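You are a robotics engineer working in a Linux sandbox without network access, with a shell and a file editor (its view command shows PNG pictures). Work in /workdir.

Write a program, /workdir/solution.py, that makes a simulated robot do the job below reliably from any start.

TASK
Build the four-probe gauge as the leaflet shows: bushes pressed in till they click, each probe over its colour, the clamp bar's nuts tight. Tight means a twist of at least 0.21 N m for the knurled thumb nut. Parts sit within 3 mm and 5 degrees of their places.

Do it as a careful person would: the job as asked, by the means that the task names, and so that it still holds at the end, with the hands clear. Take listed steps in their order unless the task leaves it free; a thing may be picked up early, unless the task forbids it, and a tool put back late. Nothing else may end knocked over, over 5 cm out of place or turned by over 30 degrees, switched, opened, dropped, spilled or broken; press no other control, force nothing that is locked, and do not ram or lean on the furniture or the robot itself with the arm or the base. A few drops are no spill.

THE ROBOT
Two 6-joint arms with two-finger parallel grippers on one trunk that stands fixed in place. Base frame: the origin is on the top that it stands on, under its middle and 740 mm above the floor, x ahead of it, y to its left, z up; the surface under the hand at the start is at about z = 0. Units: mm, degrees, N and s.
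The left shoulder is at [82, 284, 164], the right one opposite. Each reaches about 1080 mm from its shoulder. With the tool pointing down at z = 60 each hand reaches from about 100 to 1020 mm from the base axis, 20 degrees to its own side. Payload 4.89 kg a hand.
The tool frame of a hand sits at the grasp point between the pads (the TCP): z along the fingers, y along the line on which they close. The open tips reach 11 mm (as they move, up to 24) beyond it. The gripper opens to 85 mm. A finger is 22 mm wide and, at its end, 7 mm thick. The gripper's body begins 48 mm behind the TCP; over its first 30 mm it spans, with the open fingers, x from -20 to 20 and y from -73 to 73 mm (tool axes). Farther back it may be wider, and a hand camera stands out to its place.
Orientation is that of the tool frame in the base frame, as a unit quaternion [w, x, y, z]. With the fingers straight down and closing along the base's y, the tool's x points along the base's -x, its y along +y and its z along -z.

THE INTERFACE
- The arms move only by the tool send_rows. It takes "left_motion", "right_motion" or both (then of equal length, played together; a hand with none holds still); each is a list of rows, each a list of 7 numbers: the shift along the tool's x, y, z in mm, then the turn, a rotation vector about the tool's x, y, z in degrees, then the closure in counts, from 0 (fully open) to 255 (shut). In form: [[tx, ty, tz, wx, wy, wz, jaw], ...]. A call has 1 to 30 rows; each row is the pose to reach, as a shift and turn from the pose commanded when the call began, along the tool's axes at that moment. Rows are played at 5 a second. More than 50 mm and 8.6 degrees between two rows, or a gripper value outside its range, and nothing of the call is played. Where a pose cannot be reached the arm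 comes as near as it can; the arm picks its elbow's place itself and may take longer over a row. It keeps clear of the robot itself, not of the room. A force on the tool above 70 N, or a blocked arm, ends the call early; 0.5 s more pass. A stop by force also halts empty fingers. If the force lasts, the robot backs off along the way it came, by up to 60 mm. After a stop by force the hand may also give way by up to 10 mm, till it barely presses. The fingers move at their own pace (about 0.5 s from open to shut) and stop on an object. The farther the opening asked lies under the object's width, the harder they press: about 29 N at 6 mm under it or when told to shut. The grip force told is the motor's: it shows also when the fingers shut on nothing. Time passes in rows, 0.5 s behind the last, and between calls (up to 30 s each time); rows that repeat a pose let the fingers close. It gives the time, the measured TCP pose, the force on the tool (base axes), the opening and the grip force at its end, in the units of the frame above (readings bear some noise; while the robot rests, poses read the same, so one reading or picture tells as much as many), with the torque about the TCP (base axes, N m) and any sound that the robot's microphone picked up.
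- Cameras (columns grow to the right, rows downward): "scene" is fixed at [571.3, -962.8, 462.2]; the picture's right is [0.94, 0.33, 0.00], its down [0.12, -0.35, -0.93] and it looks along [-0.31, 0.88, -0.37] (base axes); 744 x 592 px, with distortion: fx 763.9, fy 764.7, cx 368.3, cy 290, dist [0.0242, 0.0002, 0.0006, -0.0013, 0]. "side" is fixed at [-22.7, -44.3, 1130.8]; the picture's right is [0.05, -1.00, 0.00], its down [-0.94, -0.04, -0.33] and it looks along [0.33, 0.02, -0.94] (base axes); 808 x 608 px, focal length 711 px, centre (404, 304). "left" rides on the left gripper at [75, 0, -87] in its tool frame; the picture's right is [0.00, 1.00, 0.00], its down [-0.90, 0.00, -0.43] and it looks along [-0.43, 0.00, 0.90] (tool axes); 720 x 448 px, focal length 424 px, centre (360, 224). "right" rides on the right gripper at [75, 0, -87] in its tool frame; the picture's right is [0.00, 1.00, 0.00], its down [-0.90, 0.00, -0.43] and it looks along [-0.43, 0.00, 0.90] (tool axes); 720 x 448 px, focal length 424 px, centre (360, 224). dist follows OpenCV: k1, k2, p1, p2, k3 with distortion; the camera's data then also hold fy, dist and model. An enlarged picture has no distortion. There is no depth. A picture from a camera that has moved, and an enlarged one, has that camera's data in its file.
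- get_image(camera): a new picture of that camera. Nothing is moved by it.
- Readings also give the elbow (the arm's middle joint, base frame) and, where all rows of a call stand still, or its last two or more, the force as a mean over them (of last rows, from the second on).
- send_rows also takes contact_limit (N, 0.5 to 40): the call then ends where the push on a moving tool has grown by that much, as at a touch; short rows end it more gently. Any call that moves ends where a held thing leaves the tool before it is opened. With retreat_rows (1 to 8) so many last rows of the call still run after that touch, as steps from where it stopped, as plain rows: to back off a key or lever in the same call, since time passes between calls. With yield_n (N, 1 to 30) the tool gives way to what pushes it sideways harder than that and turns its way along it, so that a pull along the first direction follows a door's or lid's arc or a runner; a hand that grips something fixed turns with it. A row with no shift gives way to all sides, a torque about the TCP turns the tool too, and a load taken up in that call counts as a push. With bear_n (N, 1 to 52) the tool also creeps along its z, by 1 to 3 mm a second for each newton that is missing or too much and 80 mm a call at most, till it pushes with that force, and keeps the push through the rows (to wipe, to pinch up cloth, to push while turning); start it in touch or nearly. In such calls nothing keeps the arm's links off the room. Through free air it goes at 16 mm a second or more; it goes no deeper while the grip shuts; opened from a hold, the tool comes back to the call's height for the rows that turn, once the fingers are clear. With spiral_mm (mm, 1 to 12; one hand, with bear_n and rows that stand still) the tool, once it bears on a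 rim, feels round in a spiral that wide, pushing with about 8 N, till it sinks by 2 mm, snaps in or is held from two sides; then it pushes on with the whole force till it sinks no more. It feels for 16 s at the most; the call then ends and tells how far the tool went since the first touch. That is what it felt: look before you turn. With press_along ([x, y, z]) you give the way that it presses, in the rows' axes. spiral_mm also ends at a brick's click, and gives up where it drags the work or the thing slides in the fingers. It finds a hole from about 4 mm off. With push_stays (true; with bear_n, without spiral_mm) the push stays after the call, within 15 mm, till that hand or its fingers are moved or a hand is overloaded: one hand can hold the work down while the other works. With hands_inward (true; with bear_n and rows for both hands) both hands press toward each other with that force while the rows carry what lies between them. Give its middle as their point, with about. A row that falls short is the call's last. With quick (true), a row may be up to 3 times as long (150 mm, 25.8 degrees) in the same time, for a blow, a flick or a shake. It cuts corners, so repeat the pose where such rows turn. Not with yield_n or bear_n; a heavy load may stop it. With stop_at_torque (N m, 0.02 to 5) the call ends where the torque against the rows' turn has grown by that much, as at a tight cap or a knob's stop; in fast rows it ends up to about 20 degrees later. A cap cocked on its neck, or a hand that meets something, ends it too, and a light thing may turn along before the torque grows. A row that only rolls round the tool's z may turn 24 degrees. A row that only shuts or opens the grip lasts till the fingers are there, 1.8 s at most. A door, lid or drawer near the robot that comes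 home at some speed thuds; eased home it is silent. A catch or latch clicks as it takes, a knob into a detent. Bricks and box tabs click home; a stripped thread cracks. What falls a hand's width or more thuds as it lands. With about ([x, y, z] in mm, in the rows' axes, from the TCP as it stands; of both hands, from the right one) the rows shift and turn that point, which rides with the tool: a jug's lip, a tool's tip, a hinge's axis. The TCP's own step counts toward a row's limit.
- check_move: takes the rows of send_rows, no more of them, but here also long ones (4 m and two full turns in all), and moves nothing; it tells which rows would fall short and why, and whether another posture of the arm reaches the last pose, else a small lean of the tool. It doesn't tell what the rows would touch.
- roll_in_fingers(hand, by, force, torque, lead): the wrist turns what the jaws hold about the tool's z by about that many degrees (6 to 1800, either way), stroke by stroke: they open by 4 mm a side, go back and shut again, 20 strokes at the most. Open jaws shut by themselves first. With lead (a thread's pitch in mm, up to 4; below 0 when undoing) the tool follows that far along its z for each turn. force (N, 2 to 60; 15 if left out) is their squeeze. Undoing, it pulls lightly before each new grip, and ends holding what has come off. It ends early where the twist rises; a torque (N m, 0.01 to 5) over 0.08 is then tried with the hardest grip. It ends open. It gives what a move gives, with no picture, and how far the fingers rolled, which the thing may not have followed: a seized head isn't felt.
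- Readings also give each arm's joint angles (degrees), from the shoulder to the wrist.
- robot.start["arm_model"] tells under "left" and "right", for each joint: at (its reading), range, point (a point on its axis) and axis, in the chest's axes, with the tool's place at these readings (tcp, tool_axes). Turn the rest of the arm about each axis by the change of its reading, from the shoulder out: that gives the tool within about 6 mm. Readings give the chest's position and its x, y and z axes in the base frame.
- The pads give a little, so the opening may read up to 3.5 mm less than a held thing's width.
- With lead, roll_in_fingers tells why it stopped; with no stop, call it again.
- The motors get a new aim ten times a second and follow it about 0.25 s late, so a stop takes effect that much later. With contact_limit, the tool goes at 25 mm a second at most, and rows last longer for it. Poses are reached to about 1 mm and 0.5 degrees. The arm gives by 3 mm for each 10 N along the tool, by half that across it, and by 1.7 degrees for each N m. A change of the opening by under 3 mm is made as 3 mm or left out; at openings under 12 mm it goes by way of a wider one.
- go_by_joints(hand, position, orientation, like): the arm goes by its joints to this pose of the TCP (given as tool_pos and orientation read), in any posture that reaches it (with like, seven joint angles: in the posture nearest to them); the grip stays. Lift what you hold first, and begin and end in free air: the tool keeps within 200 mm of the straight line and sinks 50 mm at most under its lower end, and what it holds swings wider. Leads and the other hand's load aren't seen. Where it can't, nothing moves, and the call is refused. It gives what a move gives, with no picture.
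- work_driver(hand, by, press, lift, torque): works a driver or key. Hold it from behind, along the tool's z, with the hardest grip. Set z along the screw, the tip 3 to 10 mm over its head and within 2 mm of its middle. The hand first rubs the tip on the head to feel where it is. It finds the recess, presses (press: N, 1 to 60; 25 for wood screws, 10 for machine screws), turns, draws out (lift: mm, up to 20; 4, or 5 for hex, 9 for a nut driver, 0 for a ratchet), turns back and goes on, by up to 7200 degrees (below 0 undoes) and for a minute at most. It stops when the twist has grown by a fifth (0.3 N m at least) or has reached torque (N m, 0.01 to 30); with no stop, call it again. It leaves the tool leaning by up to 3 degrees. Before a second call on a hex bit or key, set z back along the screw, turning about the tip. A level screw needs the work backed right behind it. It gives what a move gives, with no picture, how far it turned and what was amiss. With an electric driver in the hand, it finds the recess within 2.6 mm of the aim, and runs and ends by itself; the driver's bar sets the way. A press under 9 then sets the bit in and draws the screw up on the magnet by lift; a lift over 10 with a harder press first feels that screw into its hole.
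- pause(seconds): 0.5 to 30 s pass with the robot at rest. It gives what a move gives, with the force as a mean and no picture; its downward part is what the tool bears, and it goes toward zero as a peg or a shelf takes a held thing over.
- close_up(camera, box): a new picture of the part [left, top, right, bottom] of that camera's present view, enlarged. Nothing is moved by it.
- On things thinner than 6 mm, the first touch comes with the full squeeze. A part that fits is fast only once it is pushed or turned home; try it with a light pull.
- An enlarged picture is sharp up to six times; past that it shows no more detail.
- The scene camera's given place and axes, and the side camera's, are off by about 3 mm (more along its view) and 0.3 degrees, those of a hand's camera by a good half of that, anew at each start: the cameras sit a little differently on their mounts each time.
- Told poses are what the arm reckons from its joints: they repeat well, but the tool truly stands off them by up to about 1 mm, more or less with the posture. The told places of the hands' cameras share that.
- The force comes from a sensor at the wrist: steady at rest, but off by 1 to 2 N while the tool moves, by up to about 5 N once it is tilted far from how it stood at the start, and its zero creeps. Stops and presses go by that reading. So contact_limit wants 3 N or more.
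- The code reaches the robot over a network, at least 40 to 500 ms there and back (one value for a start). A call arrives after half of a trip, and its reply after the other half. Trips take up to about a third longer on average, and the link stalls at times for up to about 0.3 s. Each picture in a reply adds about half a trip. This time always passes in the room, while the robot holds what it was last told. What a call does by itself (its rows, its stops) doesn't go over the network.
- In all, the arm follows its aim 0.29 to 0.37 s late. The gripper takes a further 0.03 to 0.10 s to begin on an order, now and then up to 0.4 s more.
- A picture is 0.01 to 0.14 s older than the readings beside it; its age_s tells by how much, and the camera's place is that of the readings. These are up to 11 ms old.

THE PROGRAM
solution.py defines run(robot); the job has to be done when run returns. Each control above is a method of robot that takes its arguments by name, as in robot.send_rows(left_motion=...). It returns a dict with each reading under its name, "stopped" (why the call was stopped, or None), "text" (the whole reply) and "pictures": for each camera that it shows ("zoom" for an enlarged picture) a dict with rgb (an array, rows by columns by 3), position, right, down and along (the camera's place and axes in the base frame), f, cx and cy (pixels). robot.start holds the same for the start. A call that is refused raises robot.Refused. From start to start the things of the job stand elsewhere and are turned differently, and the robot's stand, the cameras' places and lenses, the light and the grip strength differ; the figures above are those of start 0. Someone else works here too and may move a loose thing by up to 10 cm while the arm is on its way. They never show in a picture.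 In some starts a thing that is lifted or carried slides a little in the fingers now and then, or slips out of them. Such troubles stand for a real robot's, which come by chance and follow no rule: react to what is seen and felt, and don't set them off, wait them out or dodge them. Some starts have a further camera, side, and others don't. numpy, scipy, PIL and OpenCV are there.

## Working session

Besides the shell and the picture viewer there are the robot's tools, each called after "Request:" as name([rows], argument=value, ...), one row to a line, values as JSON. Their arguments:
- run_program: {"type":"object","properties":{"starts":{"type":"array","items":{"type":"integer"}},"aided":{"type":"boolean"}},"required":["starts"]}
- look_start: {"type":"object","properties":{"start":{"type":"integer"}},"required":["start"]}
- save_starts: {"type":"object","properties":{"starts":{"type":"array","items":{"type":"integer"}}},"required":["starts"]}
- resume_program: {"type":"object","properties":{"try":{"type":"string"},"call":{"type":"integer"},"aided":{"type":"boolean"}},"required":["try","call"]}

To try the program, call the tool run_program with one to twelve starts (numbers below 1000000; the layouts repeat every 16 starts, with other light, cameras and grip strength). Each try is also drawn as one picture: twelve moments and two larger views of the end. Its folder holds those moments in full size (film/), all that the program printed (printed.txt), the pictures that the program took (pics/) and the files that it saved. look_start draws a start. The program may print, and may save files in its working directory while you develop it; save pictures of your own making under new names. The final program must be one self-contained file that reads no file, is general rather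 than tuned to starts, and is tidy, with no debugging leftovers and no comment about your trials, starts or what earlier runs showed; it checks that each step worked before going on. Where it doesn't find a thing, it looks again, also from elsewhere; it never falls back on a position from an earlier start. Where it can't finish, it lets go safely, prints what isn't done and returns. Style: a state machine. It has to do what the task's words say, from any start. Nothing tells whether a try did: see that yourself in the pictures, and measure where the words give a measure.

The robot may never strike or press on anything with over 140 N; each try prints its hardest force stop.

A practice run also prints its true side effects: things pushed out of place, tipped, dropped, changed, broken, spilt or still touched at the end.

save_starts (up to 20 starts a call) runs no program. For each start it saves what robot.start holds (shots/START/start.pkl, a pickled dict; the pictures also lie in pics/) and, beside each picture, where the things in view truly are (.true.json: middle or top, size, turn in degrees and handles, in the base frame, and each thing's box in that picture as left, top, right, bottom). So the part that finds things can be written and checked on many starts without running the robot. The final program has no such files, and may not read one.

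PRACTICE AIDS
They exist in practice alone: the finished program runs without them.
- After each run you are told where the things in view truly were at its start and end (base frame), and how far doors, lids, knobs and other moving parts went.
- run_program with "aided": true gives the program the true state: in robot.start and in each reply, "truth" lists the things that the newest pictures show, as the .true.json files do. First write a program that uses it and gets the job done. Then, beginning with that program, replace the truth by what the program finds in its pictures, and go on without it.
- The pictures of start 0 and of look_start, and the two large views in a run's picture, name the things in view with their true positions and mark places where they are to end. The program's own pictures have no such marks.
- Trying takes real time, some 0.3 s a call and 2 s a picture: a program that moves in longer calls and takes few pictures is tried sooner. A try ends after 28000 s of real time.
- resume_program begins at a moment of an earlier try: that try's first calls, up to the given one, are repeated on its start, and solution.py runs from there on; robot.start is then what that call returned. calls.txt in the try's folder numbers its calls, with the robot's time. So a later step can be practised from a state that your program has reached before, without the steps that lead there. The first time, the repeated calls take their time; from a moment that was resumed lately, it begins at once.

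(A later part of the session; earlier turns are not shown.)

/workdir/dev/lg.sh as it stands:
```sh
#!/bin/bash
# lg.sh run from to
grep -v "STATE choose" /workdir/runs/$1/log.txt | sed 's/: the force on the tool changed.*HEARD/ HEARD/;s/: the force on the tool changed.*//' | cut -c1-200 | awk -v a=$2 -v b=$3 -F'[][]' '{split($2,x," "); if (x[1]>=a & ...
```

Request:
run_program(starts=[109,100,101,102,104,105,106,110], aided=true)

```text
start 109: the program ran to its end; ended at 1498 s after 467 calls; force stops 0; side effects: none; picture: runs/025_start109/film.png
truly, at the start (base frame, mm): gauge frame middle [305.0, -53.0, 67.0], turned -9.0 degrees; red gauge probe middle [237.0, 160.0, 15.0], turned -161.0 degrees; yellow gauge probe middle [353.0, 248.0, 48.0], turned -89.0 degrees; green gauge probe middle [229.0, 109.0, 15.0], turned -4.0 degrees; blue gauge probe middle [354.0, 200.0, 45.0], turned -89.0 degrees; red clamp bar middle [370.0, -352.0, 37.0], turned -85.0 degrees; brass guide bush middle [311.0, 92.0, 21.0], turned -160.0 degrees; brass guide bush middle [275.0, 41.0, 11.0], turned -173.0 degrees; brass guide bush middle [415.0, 120.0, 9.0], turned -47.0 degrees; brass guide bush middle [394.0, 242.0, 21.0], turned 176.0 degrees; knurled thumb nut middle [231.0, -252.0, 16.0], turned 109.0 degrees; knurled thumb nut middle [316.0, -429.0, 16.0], turned -142.0 degrees; leaflet middle [582.0, -3.0, 133.0], turned -89.0 degrees; bush board middle [310.0, 175.0, 17.0], turned -89.0 degrees; clamp bar board middle [325.0, -355.0, 10.0], turned -85.0 degrees
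truly, at the end (base frame, mm): gauge frame middle [305.0, -54.0, 67.0], turned -9.0 degrees; red gauge probe middle [246.0, -44.0, 68.0], turned 17.0 degrees; yellow gauge probe middle [285.0, -51.0, 59.0], turned -153.0 degrees; green gauge probe middle [324.0, -57.0, 65.0], turned -9.0 degrees; blue gauge probe middle [364.0, -64.0, 62.0], turned -155.0 degrees; red clamp bar middle [304.0, -54.0, 129.0], turned -9.0 degrees; brass guide bush middle [285.0, -51.0, 69.0], turned 170.0 degrees; brass guide bush middle [364.0, -63.0, 69.0], turned -1.0 degrees; brass guide bush middle [245.0, -45.0, 69.0], turned -105.0 degrees; brass guide bush middle [324.0, -57.0, 69.0], turned 106.0 degrees; knurled thumb nut middle [204.0, -38.0, 127.0], turned 30.0 degrees; knurled thumb nut middle [405.0, -70.0, 127.0], turned 177.0 degrees; white wiping cloth middle [254.0, -773.0, 18.0], its own corners [[295.0, -857.0, 1.0], [218.0, -820.0, 1.0], [207.0, -773.0, 1.0], [290.0, -643.0, 1.0]], 30% lying open; clamp bar board middle [325.0, -356.0, 10.0], turned -85.0 degrees; orange wiping cloth middle [15.0, -746.0, 15.0], its own corners [[-29.0, -867.0, 10.0], [9.0, -789.0, 1.0], [80.0, -643.0, 1.0], [110.0, -765.0, 1.0]], 32% lying open
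the gauge is built
calls 467, setbacks 0, real 2414s

start 100: the program ran to its end; ended at 1714 s after 636 calls; force stops 0; side effects: none; picture: runs/025_start100/film.png
truly, at the start (base frame, mm): gauge frame middle [214.0, -84.0, 67.0], turned -26.0 degrees; red gauge probe middle [173.0, 200.0, 11.0], turned -27.0 degrees; yellow gauge probe middle [313.0, 251.0, 48.0], turned -90.0 degrees; green gauge probe middle [260.0, 265.0, 15.0], turned -147.0 degrees; blue gauge probe middle [313.0, 203.0, 45.0], turned -90.0 degrees; red clamp bar middle [304.0, -403.0, 37.0], turned -94.0 degrees; brass guide bush middle [201.0, 244.0, 21.0], turned 29.0 degrees; brass guide bush middle [267.0, 211.0, 21.0], turned -171.0 degrees; brass guide bush middle [172.0, 25.0, 13.0], turned 48.0 degrees; brass guide bush middle [260.0, 104.0, 21.0], turned -56.0 degrees; knurled thumb nut middle [170.0, -278.0, 12.0], turned 152.0 degrees; knurled thumb nut middle [347.0, -380.0, 16.0], turned -179.0 degrees; leaflet middle [503.0, -110.0, 133.0], turned -96.0 degrees; bush board middle [268.0, 179.0, 17.0], turned -90.0 degrees
truly, at the end (base frame, mm): gauge frame middle [213.0, -85.0, 67.0], turned -26.0 degrees; red gauge probe middle [160.0, -59.0, 68.0], turned -8.0 degrees; yellow gauge probe middle [195.0, -77.0, 59.0], turned -94.0 degrees; green gauge probe middle [231.0, -94.0, 65.0], turned -13.0 degrees; blue gauge probe middle [267.0, -111.0, 62.0], turned -92.0 degrees; red clamp bar middle [213.0, -86.0, 129.0], turned -26.0 degrees; brass guide bush middle [195.0, -77.0, 69.0], turned 22.0 degrees; brass guide bush middle [231.0, -94.0, 69.0], turned 168.0 degrees; brass guide bush middle [159.0, -59.0, 69.0], turned 49.0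 degrees; brass guide bush middle [267.0, -112.0, 69.0], turned -92.0 degrees; knurled thumb nut middle [122.0, -41.0, 127.0], turned 107.0 degrees; knurled thumb nut middle [305.0, -130.0, 127.0], turned 155.0 degrees; white wiping cloth middle [204.0, -773.0, 18.0], its own corners [[245.0, -857.0, 1.0], [168.0, -820.0, 1.0], [157.0, -773.0, 1.0], [240.0, -643.0, 1.0]], 30% lying open; clamp bar board middle [259.0, -400.0, 10.0], turned -94.0 degrees
insert: the bush at -60 mm does not go in
pick: the bush does not come up freely
lay_out: the left arm's move ended early: stopped in row 5 (left hand): the held thing left the tool; the commanded pose is now the measured one
the gauge is built
calls 636, setbacks 3, real 2631s

start 101: the program ran to its end; ended at 1367 s after 439 calls; force stops 0; side effects: none; picture: runs/025_start101/film.png
truly, at the start (base frame, mm): gauge frame middle [271.0, -85.0, 67.0], turned 8.0 degrees; red gauge probe middle [266.0, 255.0, 15.0], turned 14.0 degrees; yellow gauge probe middle [319.0, 254.0, 48.0], turned -90.0 degrees; green gauge probe middle [355.0, 75.0, 12.0], turned -14.0 degrees; blue gauge probe middle [318.0, 206.0, 45.0], turned -90.0 degrees; red clamp bar middle [306.0, -330.0, 37.0], turned -93.0 degrees; brass guide bush middle [184.0, 139.0, 21.0], turned -116.0 degrees; brass guide bush middle [363.0, 266.0, 21.0], turned 142.0 degrees; brass guide bush middle [189.0, 93.0, 21.0], turned 134.0 degrees; brass guide bush middle [273.0, 139.0, 21.0], turned -159.0 degrees; knurled thumb nut middle [358.0, -333.0, 12.0], turned 22.0 degrees; knurled thumb nut middle [207.0, -333.0, 16.0], turned 58.0 degrees; leaflet middle [525.0, -75.0, 133.0], turned -88.0 degrees; bush board middle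 [273.0, 182.0, 17.0], turned -90.0 degrees; clamp bar board middle [261.0, -328.0, 10.0], turned -93.0 degrees
truly, at the end (base frame, mm): gauge frame middle [270.0, -86.0, 67.0], turned 9.0 degrees; red gauge probe middle [211.0, -95.0, 68.0], turned -13.0 degrees; yellow gauge probe middle [250.0, -88.0, 59.0], turned -96.0 degrees; green gauge probe middle [290.0, -83.0, 65.0], turned 26.0 degrees; blue gauge probe middle [330.0, -77.0, 62.0], turned -150.0 degrees; red clamp bar middle [270.0, -86.0, 129.0], turned 9.0 degrees; brass guide bush middle [211.0, -95.0, 69.0], turned -110.0 degrees; brass guide bush middle [330.0, -77.0, 69.0], turned 123.0 degrees; brass guide bush middle [251.0, -89.0, 69.0], turned 131.0 degrees; brass guide bush middle [290.0, -83.0, 69.0], turned -157.0 degrees; knurled thumb nut middle [170.0, -101.0, 127.0], turned 55.0 degrees; knurled thumb nut middle [371.0, -71.0, 127.0], turned 50.0 degrees; white wiping cloth middle [204.0, -773.0, 18.0], its own corners [[245.0, -857.0, 1.0], [168.0, -820.0, 1.0], [157.0, -773.0, 1.0], [240.0, -643.0, 1.0]], 30% lying open; clamp bar board middle [261.0, -328.0, 10.0], turned -93.0 degrees
the gauge is built
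calls 439, setbacks 0, real 2229s

start 102: the program ran to its end; ended at 1430 s after 467 calls; force stops 0; side effects: none; picture: runs/025_start102/film.png
truly, at the start (base frame, mm): gauge frame middle [363.0, -42.0, 67.0], turned -94.0 degrees; red gauge probe middle [423.0, 346.0, 7.0], turned 87.0 degrees; yellow gauge probe middle [413.0, 301.0, 48.0], turned -90.0 degrees; green gauge probe middle [355.0, 145.0, 15.0], turned -18.0 degrees; blue gauge probe middle [413.0, 253.0, 45.0], turned -90.0 degrees; red clamp bar middle [413.0, -311.0, 37.0], turned -90.0 degrees; brass guide bush middle [290.0, 282.0, 21.0], turned -174.0 degrees; brass guide bush middle [277.0, 383.0, 13.0], turned 114.0 degrees; brass guide bush middle [362.0, 238.0, 21.0], turned 136.0 degrees; brass guide bush middle [439.0, 44.0, 10.0], turned -27.0 degrees; knurled thumb nut middle [322.0, -212.0, 16.0], turned 158.0 degrees; knurled thumb nut middle [268.0, -246.0, 9.0], turned -134.0 degrees; leaflet middle [601.0, 22.0, 133.0], turned -85.0 degrees; bush board middle [368.0, 229.0, 17.0], turned -90.0 degrees; clamp bar board middle [368.0, -311.0, 10.0], turned -90.0 degrees
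truly, at the end (base frame, mm): gauge frame middle [361.0, -42.0, 67.0], turned -94.0 degrees; red gauge probe middle [366.0, 18.0, 68.0], turned 104.0 degrees; yellow gauge probe middle [363.0, -22.0, 59.0], turned -72.0 degrees; green gauge probe middle [360.0, -62.0, 65.0], turned -14.0 degrees; blue gauge probe middle [357.0, -102.0, 62.0], turned -165.0 degrees; red clamp bar middle [361.0, -42.0, 129.0], turned -94.0 degrees; brass guide bush middle [366.0, 18.0, 69.0], turned 135.0 degrees; brass guide bush middle [363.0, -22.0, 69.0], turned 121.0 degrees; brass guide bush middle [357.0, -102.0, 69.0], turned 82.0 degrees; brass guide bush middle [360.0, -62.0, 69.0], turned -74.0 degrees; knurled thumb nut middle [354.0, -144.0, 127.0], turned 121.0 degrees; knurled thumb nut middle [369.0, 60.0, 127.0], turned 173.0 degrees; white wiping cloth middle [304.0, -723.0, 18.0], its own corners [[345.0, -807.0, 1.0], [268.0, -770.0, 1.0], [257.0, -723.0, 1.0], [340.0, -593.0, 1.0]], 30% lying open; orange wiping cloth middle [65.0, -696.0, 15.0], its own corners [[21.0, -817.0, 10.0], [59.0, -739.0, 1.0], [130.0, -593.0, 1.0], [160.0, -715.0, 1.0]], 32% lying open; clamp bar board middle [368.0, -311.0, 10.0], turned -90.0 degrees
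the gauge is built
calls 467, setbacks 0, real 2327s

start 104: the program ran to its end; ended at 1497 s after 503 calls; force stops 0; side effects: none; picture: runs/025_start104/film.png
truly, at the start (base frame, mm): gauge frame middle [347.0, -24.0, 67.0], turned -178.0 degrees; red gauge probe middle [447.0, 235.0, 15.0], turned -1.0 degrees; yellow gauge probe middle [413.0, 301.0, 48.0], turned -90.0 degrees; green gauge probe middle [292.0, 141.0, 15.0], turned 176.0 degrees; blue gauge probe middle [413.0, 253.0, 45.0], turned -90.0 degrees; red clamp bar middle [399.0, -302.0, 37.0], turned -89.0 degrees; brass guide bush middle [351.0, 309.0, 21.0], turned -38.0 degrees; brass guide bush middle [259.0, 272.0, 10.0], turned 68.0 degrees; brass guide bush middle [376.0, 262.0, 21.0], turned -13.0 degrees; brass guide bush middle [258.0, 199.0, 10.0], turned 91.0 degrees; knurled thumb nut middle [340.0, -425.0, 16.0], turned 174.0 degrees; knurled thumb nut middle [340.0, -191.0, 16.0], turned 142.0 degrees; leaflet middle [603.0, -68.0, 133.0], turned -94.0 degrees; bush board middle [368.0, 229.0, 17.0], turned -90.0 degrees
truly, at the end (base frame, mm): gauge frame middle [346.0, -25.0, 67.0], turned -177.0 degrees; red gauge probe middle [406.0, -22.0, 68.0], turned 81.0 degrees; yellow gauge probe middle [366.0, -24.0, 59.0], turned -172.0 degrees; green gauge probe middle [326.0, -26.0, 65.0], turned 18.0 degrees; blue gauge probe middle [286.0, -28.0, 62.0], turned -150.0 degrees; red clamp bar middle [345.0, -25.0, 129.0], turned 2.0 degrees; brass guide bush middle [326.0, -26.0, 69.0], turned -132.0 degrees; brass guide bush middle [406.0, -22.0, 69.0], turned -142.0 degrees; brass guide bush middle [366.0, -24.0, 69.0], turned -73.0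 degrees; brass guide bush middle [286.0, -27.0, 69.0], turned 111.0 degrees; knurled thumb nut middle [448.0, -20.0, 127.0], turned 144.0 degrees; knurled thumb nut middle [244.0, -29.0, 127.0], turned 78.0 degrees; white wiping cloth middle [304.0, -723.0, 18.0], its own corners [[345.0, -807.0, 1.0], [268.0, -770.0, 1.0], [257.0, -723.0, 1.0], [340.0, -593.0, 1.0]], 30% lying open; clamp bar board middle [354.0, -303.0, 10.0], turned -89.0 degrees
lay_out: the left arm's move ended early: stopped in row 12 (left hand): the held thing left the tool; the commanded pose is now the measured one
the gauge is built
calls 503, setbacks 1, real 2403s

start 105: the program ran to its end; ended at 1324 s after 443 calls; force stops 0; side effects: none; picture: runs/025_start105/film.png
truly, at the start (base frame, mm): gauge frame middle [276.0, -29.0, 67.0], turned -18.0 degrees; red gauge probe middle [224.0, 183.0, 12.0], turned -80.0 degrees; yellow gauge probe middle [363.0, 251.0, 48.0], turned -90.0 degrees; green gauge probe middle [418.0, 109.0, 11.0], turned 150.0 degrees; blue gauge probe middle [363.0, 203.0, 45.0], turned -90.0 degrees; red clamp bar middle [353.0, -351.0, 37.0], turned -88.0 degrees; brass guide bush middle [320.0, 207.0, 21.0], turned -171.0 degrees; brass guide bush middle [312.0, 95.0, 21.0], turned -2.0 degrees; brass guide bush middle [241.0, 146.0, 21.0], turned -170.0 degrees; brass guide bush middle [248.0, 105.0, 21.0], turned -78.0 degrees; knurled thumb nut middle [285.0, -271.0, 16.0], turned -21.0 degrees; knurled thumb nut middle [301.0, -439.0, 16.0], turned -144.0 degrees; leaflet middle [564.0, -89.0, 133.0], turned -88.0 degrees; bush board middle [318.0, 179.0, 17.0], turned -90.0 degrees
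truly, at the end (base frame, mm): gauge frame middle [276.0, -30.0, 67.0], turned -18.0 degrees; red gauge probe middle [219.0, -12.0, 68.0], turned -65.0 degrees; yellow gauge probe middle [257.0, -24.0, 59.0], turned 166.0 degrees; green gauge probe middle [295.0, -36.0, 65.0], turned 24.0 degrees; blue gauge probe middle [333.0, -48.0, 62.0], turned -76.0 degrees; red clamp bar middle [276.0, -31.0, 129.0], turned -18.0 degrees; brass guide bush middle [333.0, -49.0, 69.0], turned -171.0 degrees; brass guide bush middle [295.0, -36.0, 69.0], turned -8.0 degrees; brass guide bush middle [219.0, -12.0, 69.0], turned 176.0 degrees; brass guide bush middle [257.0, -24.0, 69.0], turned -104.0 degrees; knurled thumb nut middle [373.0, -62.0, 127.0], turned 16.0 degrees; knurled thumb nut middle [179.0, 1.0, 127.0], turned -138.0 degrees; white wiping cloth middle [254.0, -773.0, 18.0], its own corners [[295.0, -857.0, 1.0], [218.0, -820.0, 1.0], [207.0, -773.0, 1.0], [290.0, -643.0, 1.0]], 30% lying open; clamp bar board middle [308.0, -353.0, 10.0], turned -88.0 degrees
the gauge is built
calls 443, setbacks 0, real 2204s

start 106: the program ran to its end; ended at 1261 s after 447 calls; force stops 0; side effects: none; picture: runs/025_start106/film.png
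truly, at the start (base frame, mm): gauge frame middle [264.0, -2.0, 67.0], turned -177.0 degrees; red gauge probe middle [337.0, 358.0, 7.0], turned 9.0 degrees; yellow gauge probe middle [351.0, 256.0, 48.0], turned -85.0 degrees; green gauge probe middle [457.0, 271.0, 7.0], turned -130.0 degrees; blue gauge probe middle [355.0, 209.0, 45.0], turned -85.0 degrees; red clamp bar middle [361.0, -350.0, 37.0], turned -85.0 degrees; brass guide bush middle [307.0, 161.0, 21.0], turned -118.0 degrees; brass guide bush middle [211.0, 93.0, 9.0], turned -126.0 degrees; brass guide bush middle [394.0, 164.0, 21.0], turned 10.0 degrees; brass guide bush middle [231.0, 334.0, 13.0], turned 83.0 degrees; knurled thumb nut middle [282.0, -442.0, 16.0], turned -174.0 degrees; knurled thumb nut middle [409.0, -275.0, 11.0], turned -155.0 degrees; leaflet middle [571.0, -106.0, 133.0], turned -94.0 degrees; bush board middle [313.0, 181.0, 17.0], turned -85.0 degrees
truly, at the end (base frame, mm): gauge frame middle [263.0, -3.0, 67.0], turned -177.0 degrees; red gauge probe middle [323.0, 1.0, 68.0], turned -21.0 degrees; yellow gauge probe middle [284.0, -2.0, 59.0], turned -89.0 degrees; green gauge probe middle [243.0, -4.0, 65.0], turned -126.0 degrees; blue gauge probe middle [203.0, -7.0, 62.0], turned -91.0 degrees; red clamp bar middle [263.0, -3.0, 129.0], turned 4.0 degrees; brass guide bush middle [283.0, -2.0, 69.0], turned -145.0 degrees; brass guide bush middle [203.0, -7.0, 69.0], turned -132.0 degrees; brass guide bush middle [243.0, -4.0, 69.0], turned -37.0 degrees; brass guide bush middle [323.0, 0.0, 69.0], turned 89.0 degrees; knurled thumb nut middle [365.0, 3.0, 127.0], turned 129.0 degrees; knurled thumb nut middle [161.0, -9.0, 127.0], turned -128.0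 degrees; white wiping cloth middle [254.0, -773.0, 18.0], its own corners [[295.0, -857.0, 1.0], [218.0, -820.0, 1.0], [207.0, -773.0, 1.0], [290.0, -643.0, 1.0]], 30% lying open; clamp bar board middle [316.0, -354.0, 10.0], turned -85.0 degrees; orange wiping cloth middle [15.0, -746.0, 15.0], its own corners [[-29.0, -867.0, 10.0], [9.0, -789.0, 1.0], [80.0, -643.0, 1.0], [110.0, -765.0, 1.0]], 32% lying open
the gauge is built
calls 447, setbacks 0, real 2086s

start 110: the program ran to its end; ended at 1489 s after 482 calls; force stops 0; side effects: none; picture: runs/025_start110/film.png
truly, at the start (base frame, mm): gauge frame middle [277.0, -75.0, 67.0], turned 14.0 degrees; red gauge probe middle [213.0, 244.0, 7.0], turned 3.0 degrees; yellow gauge probe middle [363.0, 251.0, 48.0], turned -90.0 degrees; green gauge probe middle [412.0, 67.0, 7.0], turned -25.0 degrees; blue gauge probe middle [363.0, 203.0, 45.0], turned -90.0 degrees; red clamp bar middle [358.0, -370.0, 37.0], turned -96.0 degrees; brass guide bush middle [250.0, 334.0, 13.0], turned 15.0 degrees; brass guide bush middle [317.0, 210.0, 21.0], turned -18.0 degrees; brass guide bush middle [392.0, 293.0, 13.0], turned 167.0 degrees; brass guide bush middle [415.0, 135.0, 13.0], turned -105.0 degrees; knurled thumb nut middle [254.0, -253.0, 16.0], turned 153.0 degrees; knurled thumb nut middle [403.0, -446.0, 11.0], turned 118.0 degrees; leaflet middle [562.0, -142.0, 133.0], turned -96.0 degrees; clamp bar board middle [313.0, -365.0, 10.0], turned -96.0 degrees; bush board middle [318.0, 179.0, 17.0], turned -90.0 degrees
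truly, at the end (base frame, mm): gauge frame middle [276.0, -76.0, 67.0], turned 14.0 degrees; red gauge probe middle [218.0, -90.0, 68.0], turned 44.0 degrees; yellow gauge probe middle [257.0, -81.0, 59.0], turned -175.0 degrees; green gauge probe middle [296.0, -71.0, 65.0], turned 39.0 degrees; blue gauge probe middle [334.0, -61.0, 62.0], turned -91.0 degrees; red clamp bar middle [277.0, -76.0, 129.0], turned 14.0 degrees; brass guide bush middle [296.0, -71.0, 69.0], turned -21.0 degrees; brass guide bush middle [334.0, -61.0, 69.0], turned -16.0 degrees; brass guide bush middle [257.0, -81.0, 69.0], turned 157.0 degrees; brass guide bush middle [218.0, -91.0, 69.0], turned -108.0 degrees; knurled thumb nut middle [375.0, -51.0, 127.0], turned 172.0 degrees; knurled thumb nut middle [177.0, -101.0, 127.0], turned 154.0 degrees; white wiping cloth middle [254.0, -773.0, 18.0], its own corners [[295.0, -857.0, 1.0], [218.0, -820.0, 1.0], [207.0, -773.0, 1.0], [290.0, -643.0, 1.0]], 30% lying open; clamp bar board middle [313.0, -365.0, 10.0], turned -96.0 degrees
the gauge is built
calls 482, setbacks 0, real 2410s
```

```bash
cd /workdir; for r in runs/025_*; do echo $r $(grep -o "HEARD.*" $r/log.txt | cut -c7-30 | sort | uniq -c | tr '\n' ';' | tr -s ' ') $(grep -c CRASH $r/log.txt); done; grep -n "TROUBLE" runs/025_start100/log.txt | cut -c1-150
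```

```text
runs/025_start100 4 snap; 0
runs/025_start101 4 snap; 0
runs/025_start102 4 snap; 0
runs/025_start104 4 snap; 0
runs/025_start105 4 snap; 0
runs/025_start106 4 snap; 0
runs/025_start109 4 snap; 0
runs/025_start110 4 snap; 0
79:[ 141   450s] TROUBLE the bush at -60 mm does not go in
143:[ 238   749s] TROUBLE the bush does not come up freely
271:[ 413  1397s] TROUBLE the left arm's move ended early: stopped in row 5 (left hand): the held thing left the tool; the commanded pose is now the m
```

```bash
cd /workdir && dev/lg.sh 025_start100 46 260 | cut -c1-215
```

```text
[  48   102s]       fit calibrate q 0.63 moved [ 1.  -0.3  0. ] 0.0deg frame [215.2 -84.6   0. ] tilt 0 (err [ 1.2 -0.6  0. ] true tilt 0)
[  48   118s]       fit refit q 0.61 moved [-1.   0.3  0.1] 0.0deg frame [214.2 -84.3   0.1] tilt 0 (err [ 0.2 -0.3  0.1] true tilt 0)
[  48   121s]       fit refit q 0.65 moved [-0.   0.6 -0.2] 0.1deg bush board [267.5 179.4  -0.2] tilt 0 (err [-0.5  0.4 -0.2] true tilt 0)
[  48   122s]       fit refit q 0.49 moved [0.1 1.3 0.3] 0.1deg bar board [ 258.4 -400.6    0.3] tilt 0 (err [-0.6 -0.6  0.3] true tilt 0)
[  48   123s]       fit refit q 0.91 moved [-0.6 -3.9  0.4] 0.0deg leaflet [ 505.1 -109.6    0.4] tilt 0 (err [ 28.5  -2.2 -25.4] true tilt 0)
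[  48   123s] mounts [array([ 73.12,  -0.19, -85.47]), array([ 74.23,  -0.  , -86.5 ])] ['blue probe at -60 mm', 'green probe at -20 mm', 'yellow probe at +20 mm', 'red probe at +60 mm']
[  48   123s] STATE list_parts None
[  48   137s]       part 0.90 bush [172.3  25.1   4.8] tilt 179 (err [ 0.3  0.2 -0.2] true tilt 180)
[  48   138s]       part 0.94 bush [260.1 104.3  28.6] tilt 1 (err [ 0.2  0.3 -0.4] true tilt 0)
[  48   139s]       part 0.83 bush [266.7 211.5  27.4] tilt 1 (err [-0.2  0.6 -1.6] true tilt 0)
[  48   142s]       part 0.55 bush [200.3 244.7  27.1] tilt 12 (err [-1.2  2.3 -1.7] true tilt 0)
[  48   149s]       part 0.64 blue probe [312.8 203.6  72.4] tilt 2 (err [ 0.2  1.4 -0.5] true tilt 0)
[  48   160s]       part 0.61 green probe [246.1 287.1  17.9] tilt 84 (err [0.9 2.2 0.1] true tilt 84)
[  48   167s]       part 0.80 yellow probe [312.6 251.4  78.8] tilt 1 (err [-0.3 -0.1 -0.2] true tilt 0)
[  48   174s]       part 0.73 red probe [163.1 179.9   9.2] tilt 95 (err [ 0.6 -0.8 -0. ] true tilt 94)
[  48   176s]       part 0.28 red probe [ 414.6 -265.    73.6] tilt 80 (err [ 243.4 -443.4   58.7] true tilt 94)
[  48   179s]       part 0.31 red probe [ 419.6 -198.3   71.7] tilt 85 (err [ 245.3 -420.2   58.6] true tilt 94)
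[  48   182s]       part 0.65 nut [ 166.  -275.6   12.8] tilt 32 (err [-2.9  2.4 -0.9] true tilt 42)
[  48   183s]       part 0.73 nut [ 347.6 -380.8   15.6] tilt 173 (err [ 0.4 -0.6  1.6] true tilt 0)
[  48   186s]       part 0.61 bush [200.5 244.5  27.6] tilt 2 (err [-0.6  0.8 -1.4] true tilt 0)
[  48   188s]       part 0.67 blue probe [312.6 203.6  72.6] tilt 2 (err [ 0.3  1.4 -0.4] true tilt 0)
[  48   189s]       part 0.62 green probe [246.1 287.1  17.9] tilt 83 (err [1.  2.2 0.1] true tilt 84)
[  48   191s]       part 0.36 red probe [ 418.9 -198.    72.6] tilt 82 (err [ 244.6 -419.7   58.5] true tilt 94)
[  48   192s]       part 0.85 nut [ 168.1 -277.1   13.6] tilt 43 (err [-0.5  0.7  0.2] true tilt 42)
[  48   192s] STATE examine bush at -60 mm
[  54   222s]       fit refit q 0.62 moved [ 0.7 -0.5 -0. ] 0.2deg frame [214.9 -84.8  -0. ] tilt 0 (err [ 0.9 -0.8 -0. ] true tilt 0)
[  54   222s]       fit refit q 0.50 moved [ 0.4  0.4 -0. ] 0.2deg bush board [267.9 179.7  -0. ] tilt 0 (err [-0.1  0.7 -0. ] true tilt 0)
[  54   223s]       part 0.87 bush [172.3  24.8   4.6] tilt 180 (err [ 0.3 -0.2 -0.4] true tilt 180)
[  54   223s]       part 0.87 bush [172.3  24.8   4.7] tilt 180 (err [ 0.3 -0.2 -0.3] true tilt 180)
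[  54   223s] STATE pick bush at -60 mm
[  54   239s]       grasp 15.1s left cost 8.3 direct False w 22.0 open 35.0 tilt 10 lean 170 camside False at [ 5.    0.   21.89] tcp [171.29  24.3   27.09]
[  58   255s]       fit pick q 0.81 moved [ 0.5 -0.   0.2] 0.3deg bush [172.8  24.8   4.9] tilt 180 (err [ 0.9 -0.2 -0.1] true tilt 180)
[  60   259s]     send_rows left {'contact_limit': 6} [171.6, 24.1, 27.4] F [0.0, 0.5, 0.5] gap 35.2 0.0  
[  62   263s]     send_rows left {'contact_limit': 25} [171.9, 24.4, 67.5] F [-0.5, 0.7, 0.1] gap 22.0 40.1  
[  62   263s] STATE lay_out bush at -60 mm
[  67   281s]     send_rows left {'contact_limit': 5} [460.6, 263.6, 23.6] F [-0.6, 1.3, 3.3] gap 21.5 40.1  
[  70   288s] STATE examine bush at -60 mm
[  76   300s]       part 0.89 bush [458.4 262.5  11.9] tilt 75 (err [-0.1  0.4 -0.2] true tilt 75)
[  76   300s] STATE pick bush at -60 mm
[  76   301s]       grasp 0.6s left cost 2.2 direct True w 22.0 open 35.0 tilt 60 lean 15 camside True at [-5.    0.   17.89] tcp [452.68 250.86  25.18]
[  79   306s]       fit pick q 0.83 moved [ 0.6 -0.3 -0.1] 0.2deg bush [459.  262.2  11.8] tilt 75 (err [ 0.4  0.1 -0.3] true tilt 75)
[  81   310s]     send_rows left {'contact_limit': 6} [453.1, 250.6, 24.9] F [0.5, 0.3, -1.9] gap 35.2 0.0  
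[  83   315s]     send_rows left {'contact_limit': 25} [453.2, 250.3, 64.7] F [2.3, -0.4, -1.1] gap 21.2 39.8  
[  83   315s] STATE insert bush at -60 mm
[  86   326s]       fit refit q 0.65 moved [-0.7  0.6  0. ] 0.2deg frame [214.3 -84.3   0. ] tilt 0 (err [ 0.3 -0.3  0. ] true tilt 0)
[  87   327s]       load [-5.55  0.23 17.45] axis [-0.27 -0.   -0.96] lean 15.7 [0.8] bush [ 269.4 -112.2  179.3] tilt 1 (err [ 0.3 -0.1  0.3] true tilt 1)
[  89   331s]       fit refit q 0.62 moved [ 0.2 -0.   0.1] 0.0deg frame [214.5 -84.3   0.1] tilt 0 (err [ 0.5 -0.3  0.1] true tilt 0)
[  90   333s]       load [-5.51  0.23 17.4 ] axis [-0.27 -0.   -0.96] lean 15.9 [0.81] bush [ 268.8 -111.2  102.7] tilt 0 (err [ 0.8 -0.2 -0.3] true tilt 0)
[  92   337s]     send_rows left {'contact_limit': 7} [264.0, -101.6, 105.4] F [-0.3, -0.1, -0.7] gap 21.2 39.6 STOP stopped in row 11 (left hand)
[  95   342s]       fit refit q 0.64 moved [-0.   0.1  0.2] 0.0deg frame [214.4 -84.2   0.2] tilt 0 (err [ 0.4 -0.2  0.2] true tilt 0)
[  96   343s]       load [-5.5   0.23 17.4 ] axis [-0.27 -0.   -0.96] lean 15.9 [0.83] bush [ 268.4 -110.7  103.3] tilt 0 (err [0.4 0.3 0.3] true tilt 0)
[  98   351s]     send_rows left {'contact_limit': 7} [264.6, -102.6, 106.8] F [-0.8, 0.2, 0.6] gap 21.2 38.8 STOP stopped in row 10 (left hand)
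[ 101   357s]       fit refit q 0.64 moved [-0.1  0.   0.2] 0.0deg frame [214.3 -84.1   0.2] tilt 0 (err [ 0.3 -0.1  0.2] true tilt 0)
[ 102   358s]       load [-5.49  0.23 17.38] axis [-0.28 -0.   -0.96] lean 16.0 [0.81] bush [ 268.8 -110.4  102.7] tilt 0 (err [-0.3  0.6  0.7] true tilt 1)
[ 104   364s]     send_rows left {'contact_limit': 7} [264.1, -100.4, 108.3] F [-0.5, 0.0, 0.5] gap 21.2 39.5 STOP stopped in row 8 (left hand)
[ 107   370s]       fit refit q 0.63 moved [ 0.1 -0.   0.2] 0.0deg frame [214.4 -84.1   0.2] tilt 0 (err [ 0.4 -0.1  0.2] true tilt 0)
[ 108   371s]       load [-4.22  0.23 17.67] axis [-0.28 -0.   -0.96] lean 16.6 [0.81] bush [ 267.7 -109.5  102. ] tilt 1 (err [ 0.7 -0.4 -0. ] true tilt 0)
[ 110   378s]     send_rows left {'contact_limit': 7} [265.5, -102.5, 106.7] F [-1.5, -0.6, 0.8] gap 21.2 39.4 STOP stopped in row 10 (left hand)
[ 113   385s]       fit refit q 0.62 moved [0.  0.  0.2] 0.0deg frame [214.4 -84.1   0.2] tilt 0 (err [ 0.4 -0.1  0.2] true tilt 0)
[ 114   386s]       load [-4.24  0.23 17.69] axis [-0.28 -0.   -0.96] lean 16.4 [0.81] bush [ 268.8 -110.4  102.9] tilt 0 (err [ 0.9 -0.4 -0.1] true tilt 0)
[ 116   393s]     send_rows left {'contact_limit': 7} [263.7, -103.1, 106.9] F [2.9, 0.6, 1.2] gap 21.2 39.6 STOP stopped in row 10 (left hand)
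[ 119   399s]       fit refit q 0.62 moved [ 0.  -0.1  0.2] 0.0deg frame [214.5 -84.2   0.2] tilt 0 (err [ 0.5 -0.2  0.2] true tilt 0)
[ 120   400s]       load [-4.26  0.23 17.71] axis [-0.28 -0.   -0.96] lean 16.4 [0.77] bush [ 267.9 -110.4  102.5] tilt 0 (err [ 0.9 -0.4 -0.5] true tilt 0)
[ 122   406s]     send_rows left {'contact_limit': 7} [265.6, -105.0, 108.2] F [-0.6, 0.2, 0.5] gap 21.2 39.6 STOP stopped in row 9 (left hand)
[ 125   412s]       fit refit q 0.63 moved [-0.2  0.   0.2] 0.0deg frame [214.3 -84.1   0.2] tilt 0 (err [ 0.3 -0.1  0.2] true tilt 0)
[ 126   413s]       load [-4.26  0.23 17.7 ] axis [-0.28 -0.   -0.96] lean 16.4 [0.8] bush [ 268.1 -111.   102.6] tilt 0 (err [ 0.1 -0.  -0.4] true tilt 0)
[ 128   420s]     send_rows left {'contact_limit': 7} [263.6, -99.8, 108.1] F [-0.5, -0.9, 1.1] gap 21.2 39.3 STOP stopped in row 9 (left hand)
[ 131   426s]       fit refit q 0.63 moved [ 0.1 -0.1  0.2] 0.0deg frame [214.4 -84.2   0.2] tilt 0 (err [ 0.4 -0.2  0.2] true tilt 0)
[ 132   428s]       load [-4.26  0.23 17.69] axis [-0.28 -0.   -0.96] lean 16.6 [0.75] bush [ 268.1 -110.3  102.2] tilt 0 (err [ 0.1 -0.3  0.2] true tilt 0)
[ 134   433s]     send_rows left {'contact_limit': 7} [266.2, -106.3, 107.9] F [-0.2, -0.3, 0.9] gap 21.2 40.0 STOP stopped in row 9 (left hand)
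[ 137   439s]       fit refit q 0.62 moved [ 0.1 -0.1  0.3] 0.0deg frame [214.5 -84.3   0.3] tilt 0 (err [ 0.5 -0.3  0.3] true tilt 0)
[ 138   440s]       load [-4.29  0.24 17.72] axis [-0.29 -0.   -0.96] lean 16.7 [0.77] bush [ 268.3 -111.1  103.4] tilt 0 (err [ 0.3 -0.1  0.4] true tilt 0)
[ 140   447s]     send_rows left {'contact_limit': 7} [262.3, -98.7, 108.1] F [-0.1, -0.6, 1.4] gap 21.2 39.9 STOP stopped in row 9 (left hand)
[ 141   450s] TROUBLE the bush at -60 mm does not go in
[ 141   450s] STATE recover bush at -60 mm
[ 142   456s]     send_rows left {'contact_limit': 25} [262.7, -98.3, 194.3] F [-0.8, 0.0, -0.3] gap 21.2 39.1  
[ 146   468s]       fit refit q 0.64 moved [ 0.4 -0.2  0. ] 0.0deg frame [215.  -84.5   0. ] tilt 0 (err [ 1.  -0.5  0. ] true tilt 0)
[ 146   468s] STATE lay_out bush at -60 mm
[ 149   483s]     send_rows left {'contact_limit': 5} [333.2, 0.4, 36.8] F [0.1, 1.2, 0.8] gap 21.2 39.7  
[ 152   489s] STATE examine bush at -60 mm
[ 159   510s]       part 0.88 bush [325.5  -4.5  19.9] tilt 0 (err [-0.5 -0.5 -1.1] true tilt 0)
[ 159   510s]       part 0.87 bush [325.5  -4.5  19.9] tilt 0 (err [-0.5 -0.5 -1.1] true tilt 0)
[ 159   510s] STATE pick bush at -60 mm
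[ 159   511s]       grasp 0.5s right cost 0.1 direct True w 22.0 open 35.0 tilt 0 lean 0 camside True at [ 0.   -0.   16.89] tcp [325.53  -4.47  36.77]
[ 162   519s]       fit pick q 0.80 moved [0.5 0.4 0.3] 0.3deg bush [326.   -4.1  20.2] tilt 0 (err [-0.  -0.2 -0.8] true tilt 0)
[ 164   525s]     send_rows right {'contact_limit': 6} [325.8, -3.6, 36.9] F [-0.5, 0.9, 0.0] gap 35.2 0.0  
[ 166   532s]     send_rows right {'contact_limit': 25} [325.5, -3.9, 76.6] F [-0.2, -0.1, -1.0] gap 21.2 31.7  
[ 166   532s] STATE insert bush at -60 mm
[ 169   541s]       fit refit q 0.73 moved [-0.8 -0.1  0.1] 0.1deg frame [214.2 -84.6   0.1] tilt 0 (err [ 0.2 -0.6  0.1] true tilt 0)
[ 170   542s]       load [ 0.25 -0.31 16.44] axis [-0.01  0.   -1.  ] lean 0.4 [0.74] bush [161.1 -57.6 179.7] tilt 0 (err [ 0.1  0.4 -0.3] true tilt 0)
[ 172   548s]       fit refit q 0.80 moved [0.1 0.1 0.3] 0.1deg frame [214.3 -84.5   0.3] tilt 0 (err [ 0.3 -0.5  0.3] true tilt 0)
[ 173   549s]       load [ 0.24 -0.29 16.42] axis [-0.01  0.   -1.  ] lean 0.8 [0.7] bush [160.8 -57.9 102.7] tilt 0 (err [-0.2  0.1 -0.3] true tilt 0)
[ 175   559s]     send_rows right {'contact_limit': 7} [160.3, -57.9, 97.8] F [-0.2, 0.3, -0.4] gap 21.2 31.7  
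[ 178   565s] STATE confirm bush at +60 mm
[ 180   567s]       fit refit q 0.81 moved [0.2 0.4 0.2] 0.1deg frame [214.5 -84.1   0.2] tilt 0 (err [ 0.5 -0.1  0.2] true tilt 0)
[ 180   567s]       fit depth_in q 0.81 moved [-0.4  0.3  0.4] 0.4deg bush [160.3 -57.4  77.1] tilt 0 (err [ 0.2  0.6 -0.9] true tilt 0)
[ 180   567s] STATE press bush at +60 mm
[ 183   579s]     send_rows right {'contact_limit': 34.0} [161.0, -57.3, 105.2] F [0.1, 1.1, 1.4] gap 0.0 33.5 STOP stopped in row 21 (right hand) HEARD snap
[ 185   583s] STATE examine bush at -60 mm
[ 192   608s]       fit refit q 0.72 moved [ 0.2 -0.7 -0.1] 0.2deg bush board [268.1 179.   -0.1] tilt 0 (err [ 0.1  0.  -0.1] true tilt 0)
[ 192   608s]       part 0.81 bush [267.2 211.   28.1] tilt 0 (err [ 0.2 -0.  -0.9] true tilt 0)
[ 192   608s]       part 0.80 bush [267.2 211.   28. ] tilt 0 (err [ 0.2 -0.  -1. ] true tilt 0)
[ 192   609s]       part 0.69 blue probe [313.3 203.1  72.7] tilt 0 (err [ 0.4  0.2 -0.3] true tilt 0)
[ 192   609s]       part 0.66 blue probe [313.2 202.8  72.5] tilt 0 (err [ 0.2 -0.1 -0.5] true tilt 0)
[ 192   609s]       part 0.65 blue probe [313.2 202.8  72.5] tilt 0 (err [ 0.3  0.1 -0.5] true tilt 0)
[ 192   609s]       part 0.81 bush [267.2 211.   28.1] tilt 0 (err [ 0.2 -0.  -0.9] true tilt 0)
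[ 192   609s]       part 0.79 bush [267.2 211.   28. ] tilt 0 (err [ 0.2 -0.  -1. ] true tilt 0)
[ 192   609s] STATE pick bush at -60 mm
[ 192   610s]       grasp 0.8s left cost 0.4 direct True w 22.0 open 35.0 tilt 10 lean 10 camside True at [ 5.   -0.   16.89] tcp [265.24 210.51  45.57]
[ 196   628s]       fit pick q 0.70 moved [-0.  -0.3  0.3] 0.7deg bush [267.2 210.7  28.4] tilt 1 (err [ 0.3 -0.3 -0.6] true tilt 0)
[ 198   634s]     send_rows left {'contact_limit': 6} [265.1, 210.3, 45.9] F [-0.7, -0.1, 1.0] gap 35.2 0.0  
[ 200   642s]     send_rows left {'contact_limit': 25} [265.0, 210.9, 85.0] F [-0.4, -0.1, -0.3] gap 22.0 40.5  
[ 200   642s] STATE insert bush at -60 mm
[ 203   651s]       fit refit q 0.84 moved [ 0.2 -0.8  0.1] 0.0deg frame [214.6 -84.9   0.1] tilt 0 (err [ 0.6 -0.9  0.1] true tilt 0)
[ 204   652s]       load [ 5.27  0.25 16.37] axis [-0.18 -0.   -0.98] lean 10.2 [0.76] bush [232.6 -93.9 177.8] tilt 0 (err [-0.5 -0.9 -0.2] true tilt 1)
[ 206   658s]       fit refit q 0.84 moved [0.  0.1 0.2] 0.0deg frame [214.7 -84.8   0.2] tilt 0 (err [ 0.7 -0.8  0.2] true tilt 0)
[ 207   659s]       load [ 5.29  0.24 16.38] axis [-0.18 -0.   -0.98] lean 10.4 [0.75] bush [232.8 -93.8 102.3] tilt 0 (err [-0.1 -0.8 -0.7] true tilt 0)
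[ 209   666s]     send_rows left {'contact_limit': 7} [230.6, -93.9, 107.6] F [0.7, 0.4, -0.3] gap 21.2 38.2 STOP stopped in row 11 (left hand)
[ 212   672s]       fit refit q 0.84 moved [ 0.  -0.1  0.2] 0.0deg frame [214.7 -84.9   0.2] tilt 0 (err [ 0.7 -0.9  0.2] true tilt 0)
[ 213   673s]       load [ 5.29  0.24 16.39] axis [-0.18 -0.   -0.98] lean 10.4 [0.78] bush [232.6 -93.9 102.5] tilt 0 (err [-0.4 -0.9 -0.5] true tilt 1)
[ 215   683s]     send_rows left {'contact_limit': 7} [229.6, -93.7, 98.0] F [1.0, 1.5, 1.1] gap 21.2 38.9 STOP stopped in row 17 (left hand)
[ 218   688s] STATE confirm bush at -20 mm
[ 220   691s]       fit refit q 0.73 moved [0.3 0.2 0.1] 0.0deg frame [215.  -84.7   0.1] tilt 0 (err [ 1.  -0.7  0.1] true tilt 0)
[ 220   691s]       fit depth_in q 0.86 moved [-0.3 -0.2  0.8] 0.4deg bush [232.6 -93.8  77.4] tilt 0 (err [ 0.6 -0.7 -0.6] true tilt 0)
[ 220   691s] STATE press bush at -20 mm
[ 223   705s]     send_rows left {'contact_limit': 34.0} [233.3, -93.4, 105.3] F [0.4, -0.4, 1.8] gap 0.0 32.4 STOP stopped in row 22 (left hand) HEARD snap
[ 225   710s] STATE examine bush at -60 mm
[ 231   726s]       fit refit q 0.73 moved [ 0.1  0.1 -0.1] 0.0deg bush board [268.2 179.1  -0.1] tilt 0 (err [ 0.2  0.1 -0.1] true tilt 0)
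[ 231   726s]       part 0.79 bush [260.3 104.   27.9] tilt 0 (err [ 0.3 -0.  -1.1] true tilt 0)
[ 231   726s]       part 0.78 bush [260.3 104.   27.8] tilt 0 (err [ 0.3 -0.  -1.2] true tilt 0)
[ 231   726s] STATE pick bush at -60 mm
[ 231   727s]       grasp 0.5s left cost 0.2 direct True w 22.0 open 35.0 tilt 0 lean 0 camside False at [-0.    0.   16.89] tcp [260.3  103.94  44.76]
[ 234   735s]       fit pick q 0.60 moved [0.1 0.1 0.2] 0.3deg bush [260.4 104.   28. ] tilt 0 (err [ 0.4  0.  -1. ] true tilt 0)
[ 236   741s]     send_rows left {'contact_limit': 6} [260.2, 104.0, 45.2] F [-0.8, 0.0, -0.3] gap 34.8 0.0  
[ 238   749s]     send_rows left {'contact_limit': 25} [260.1, 104.4, 75.2] F [-0.9, 0.3, -0.9] gap 13.5 0.1 STOP stopped in row 9 (left hand): the held thing left the tool; the commanded pose is now 
[ 238   749s] TROUBLE the bush does not come up freely
[ 238   749s] STATE recover bush at -60 mm
[ 239   754s]     send_rows left {'contact_limit': 25} [259.4, 104.4, 182.1] F [0.4, 0.5, -1.4] gap 13.5 0.1  
[ 239   754s] STATE survey bush at -60 mm
```

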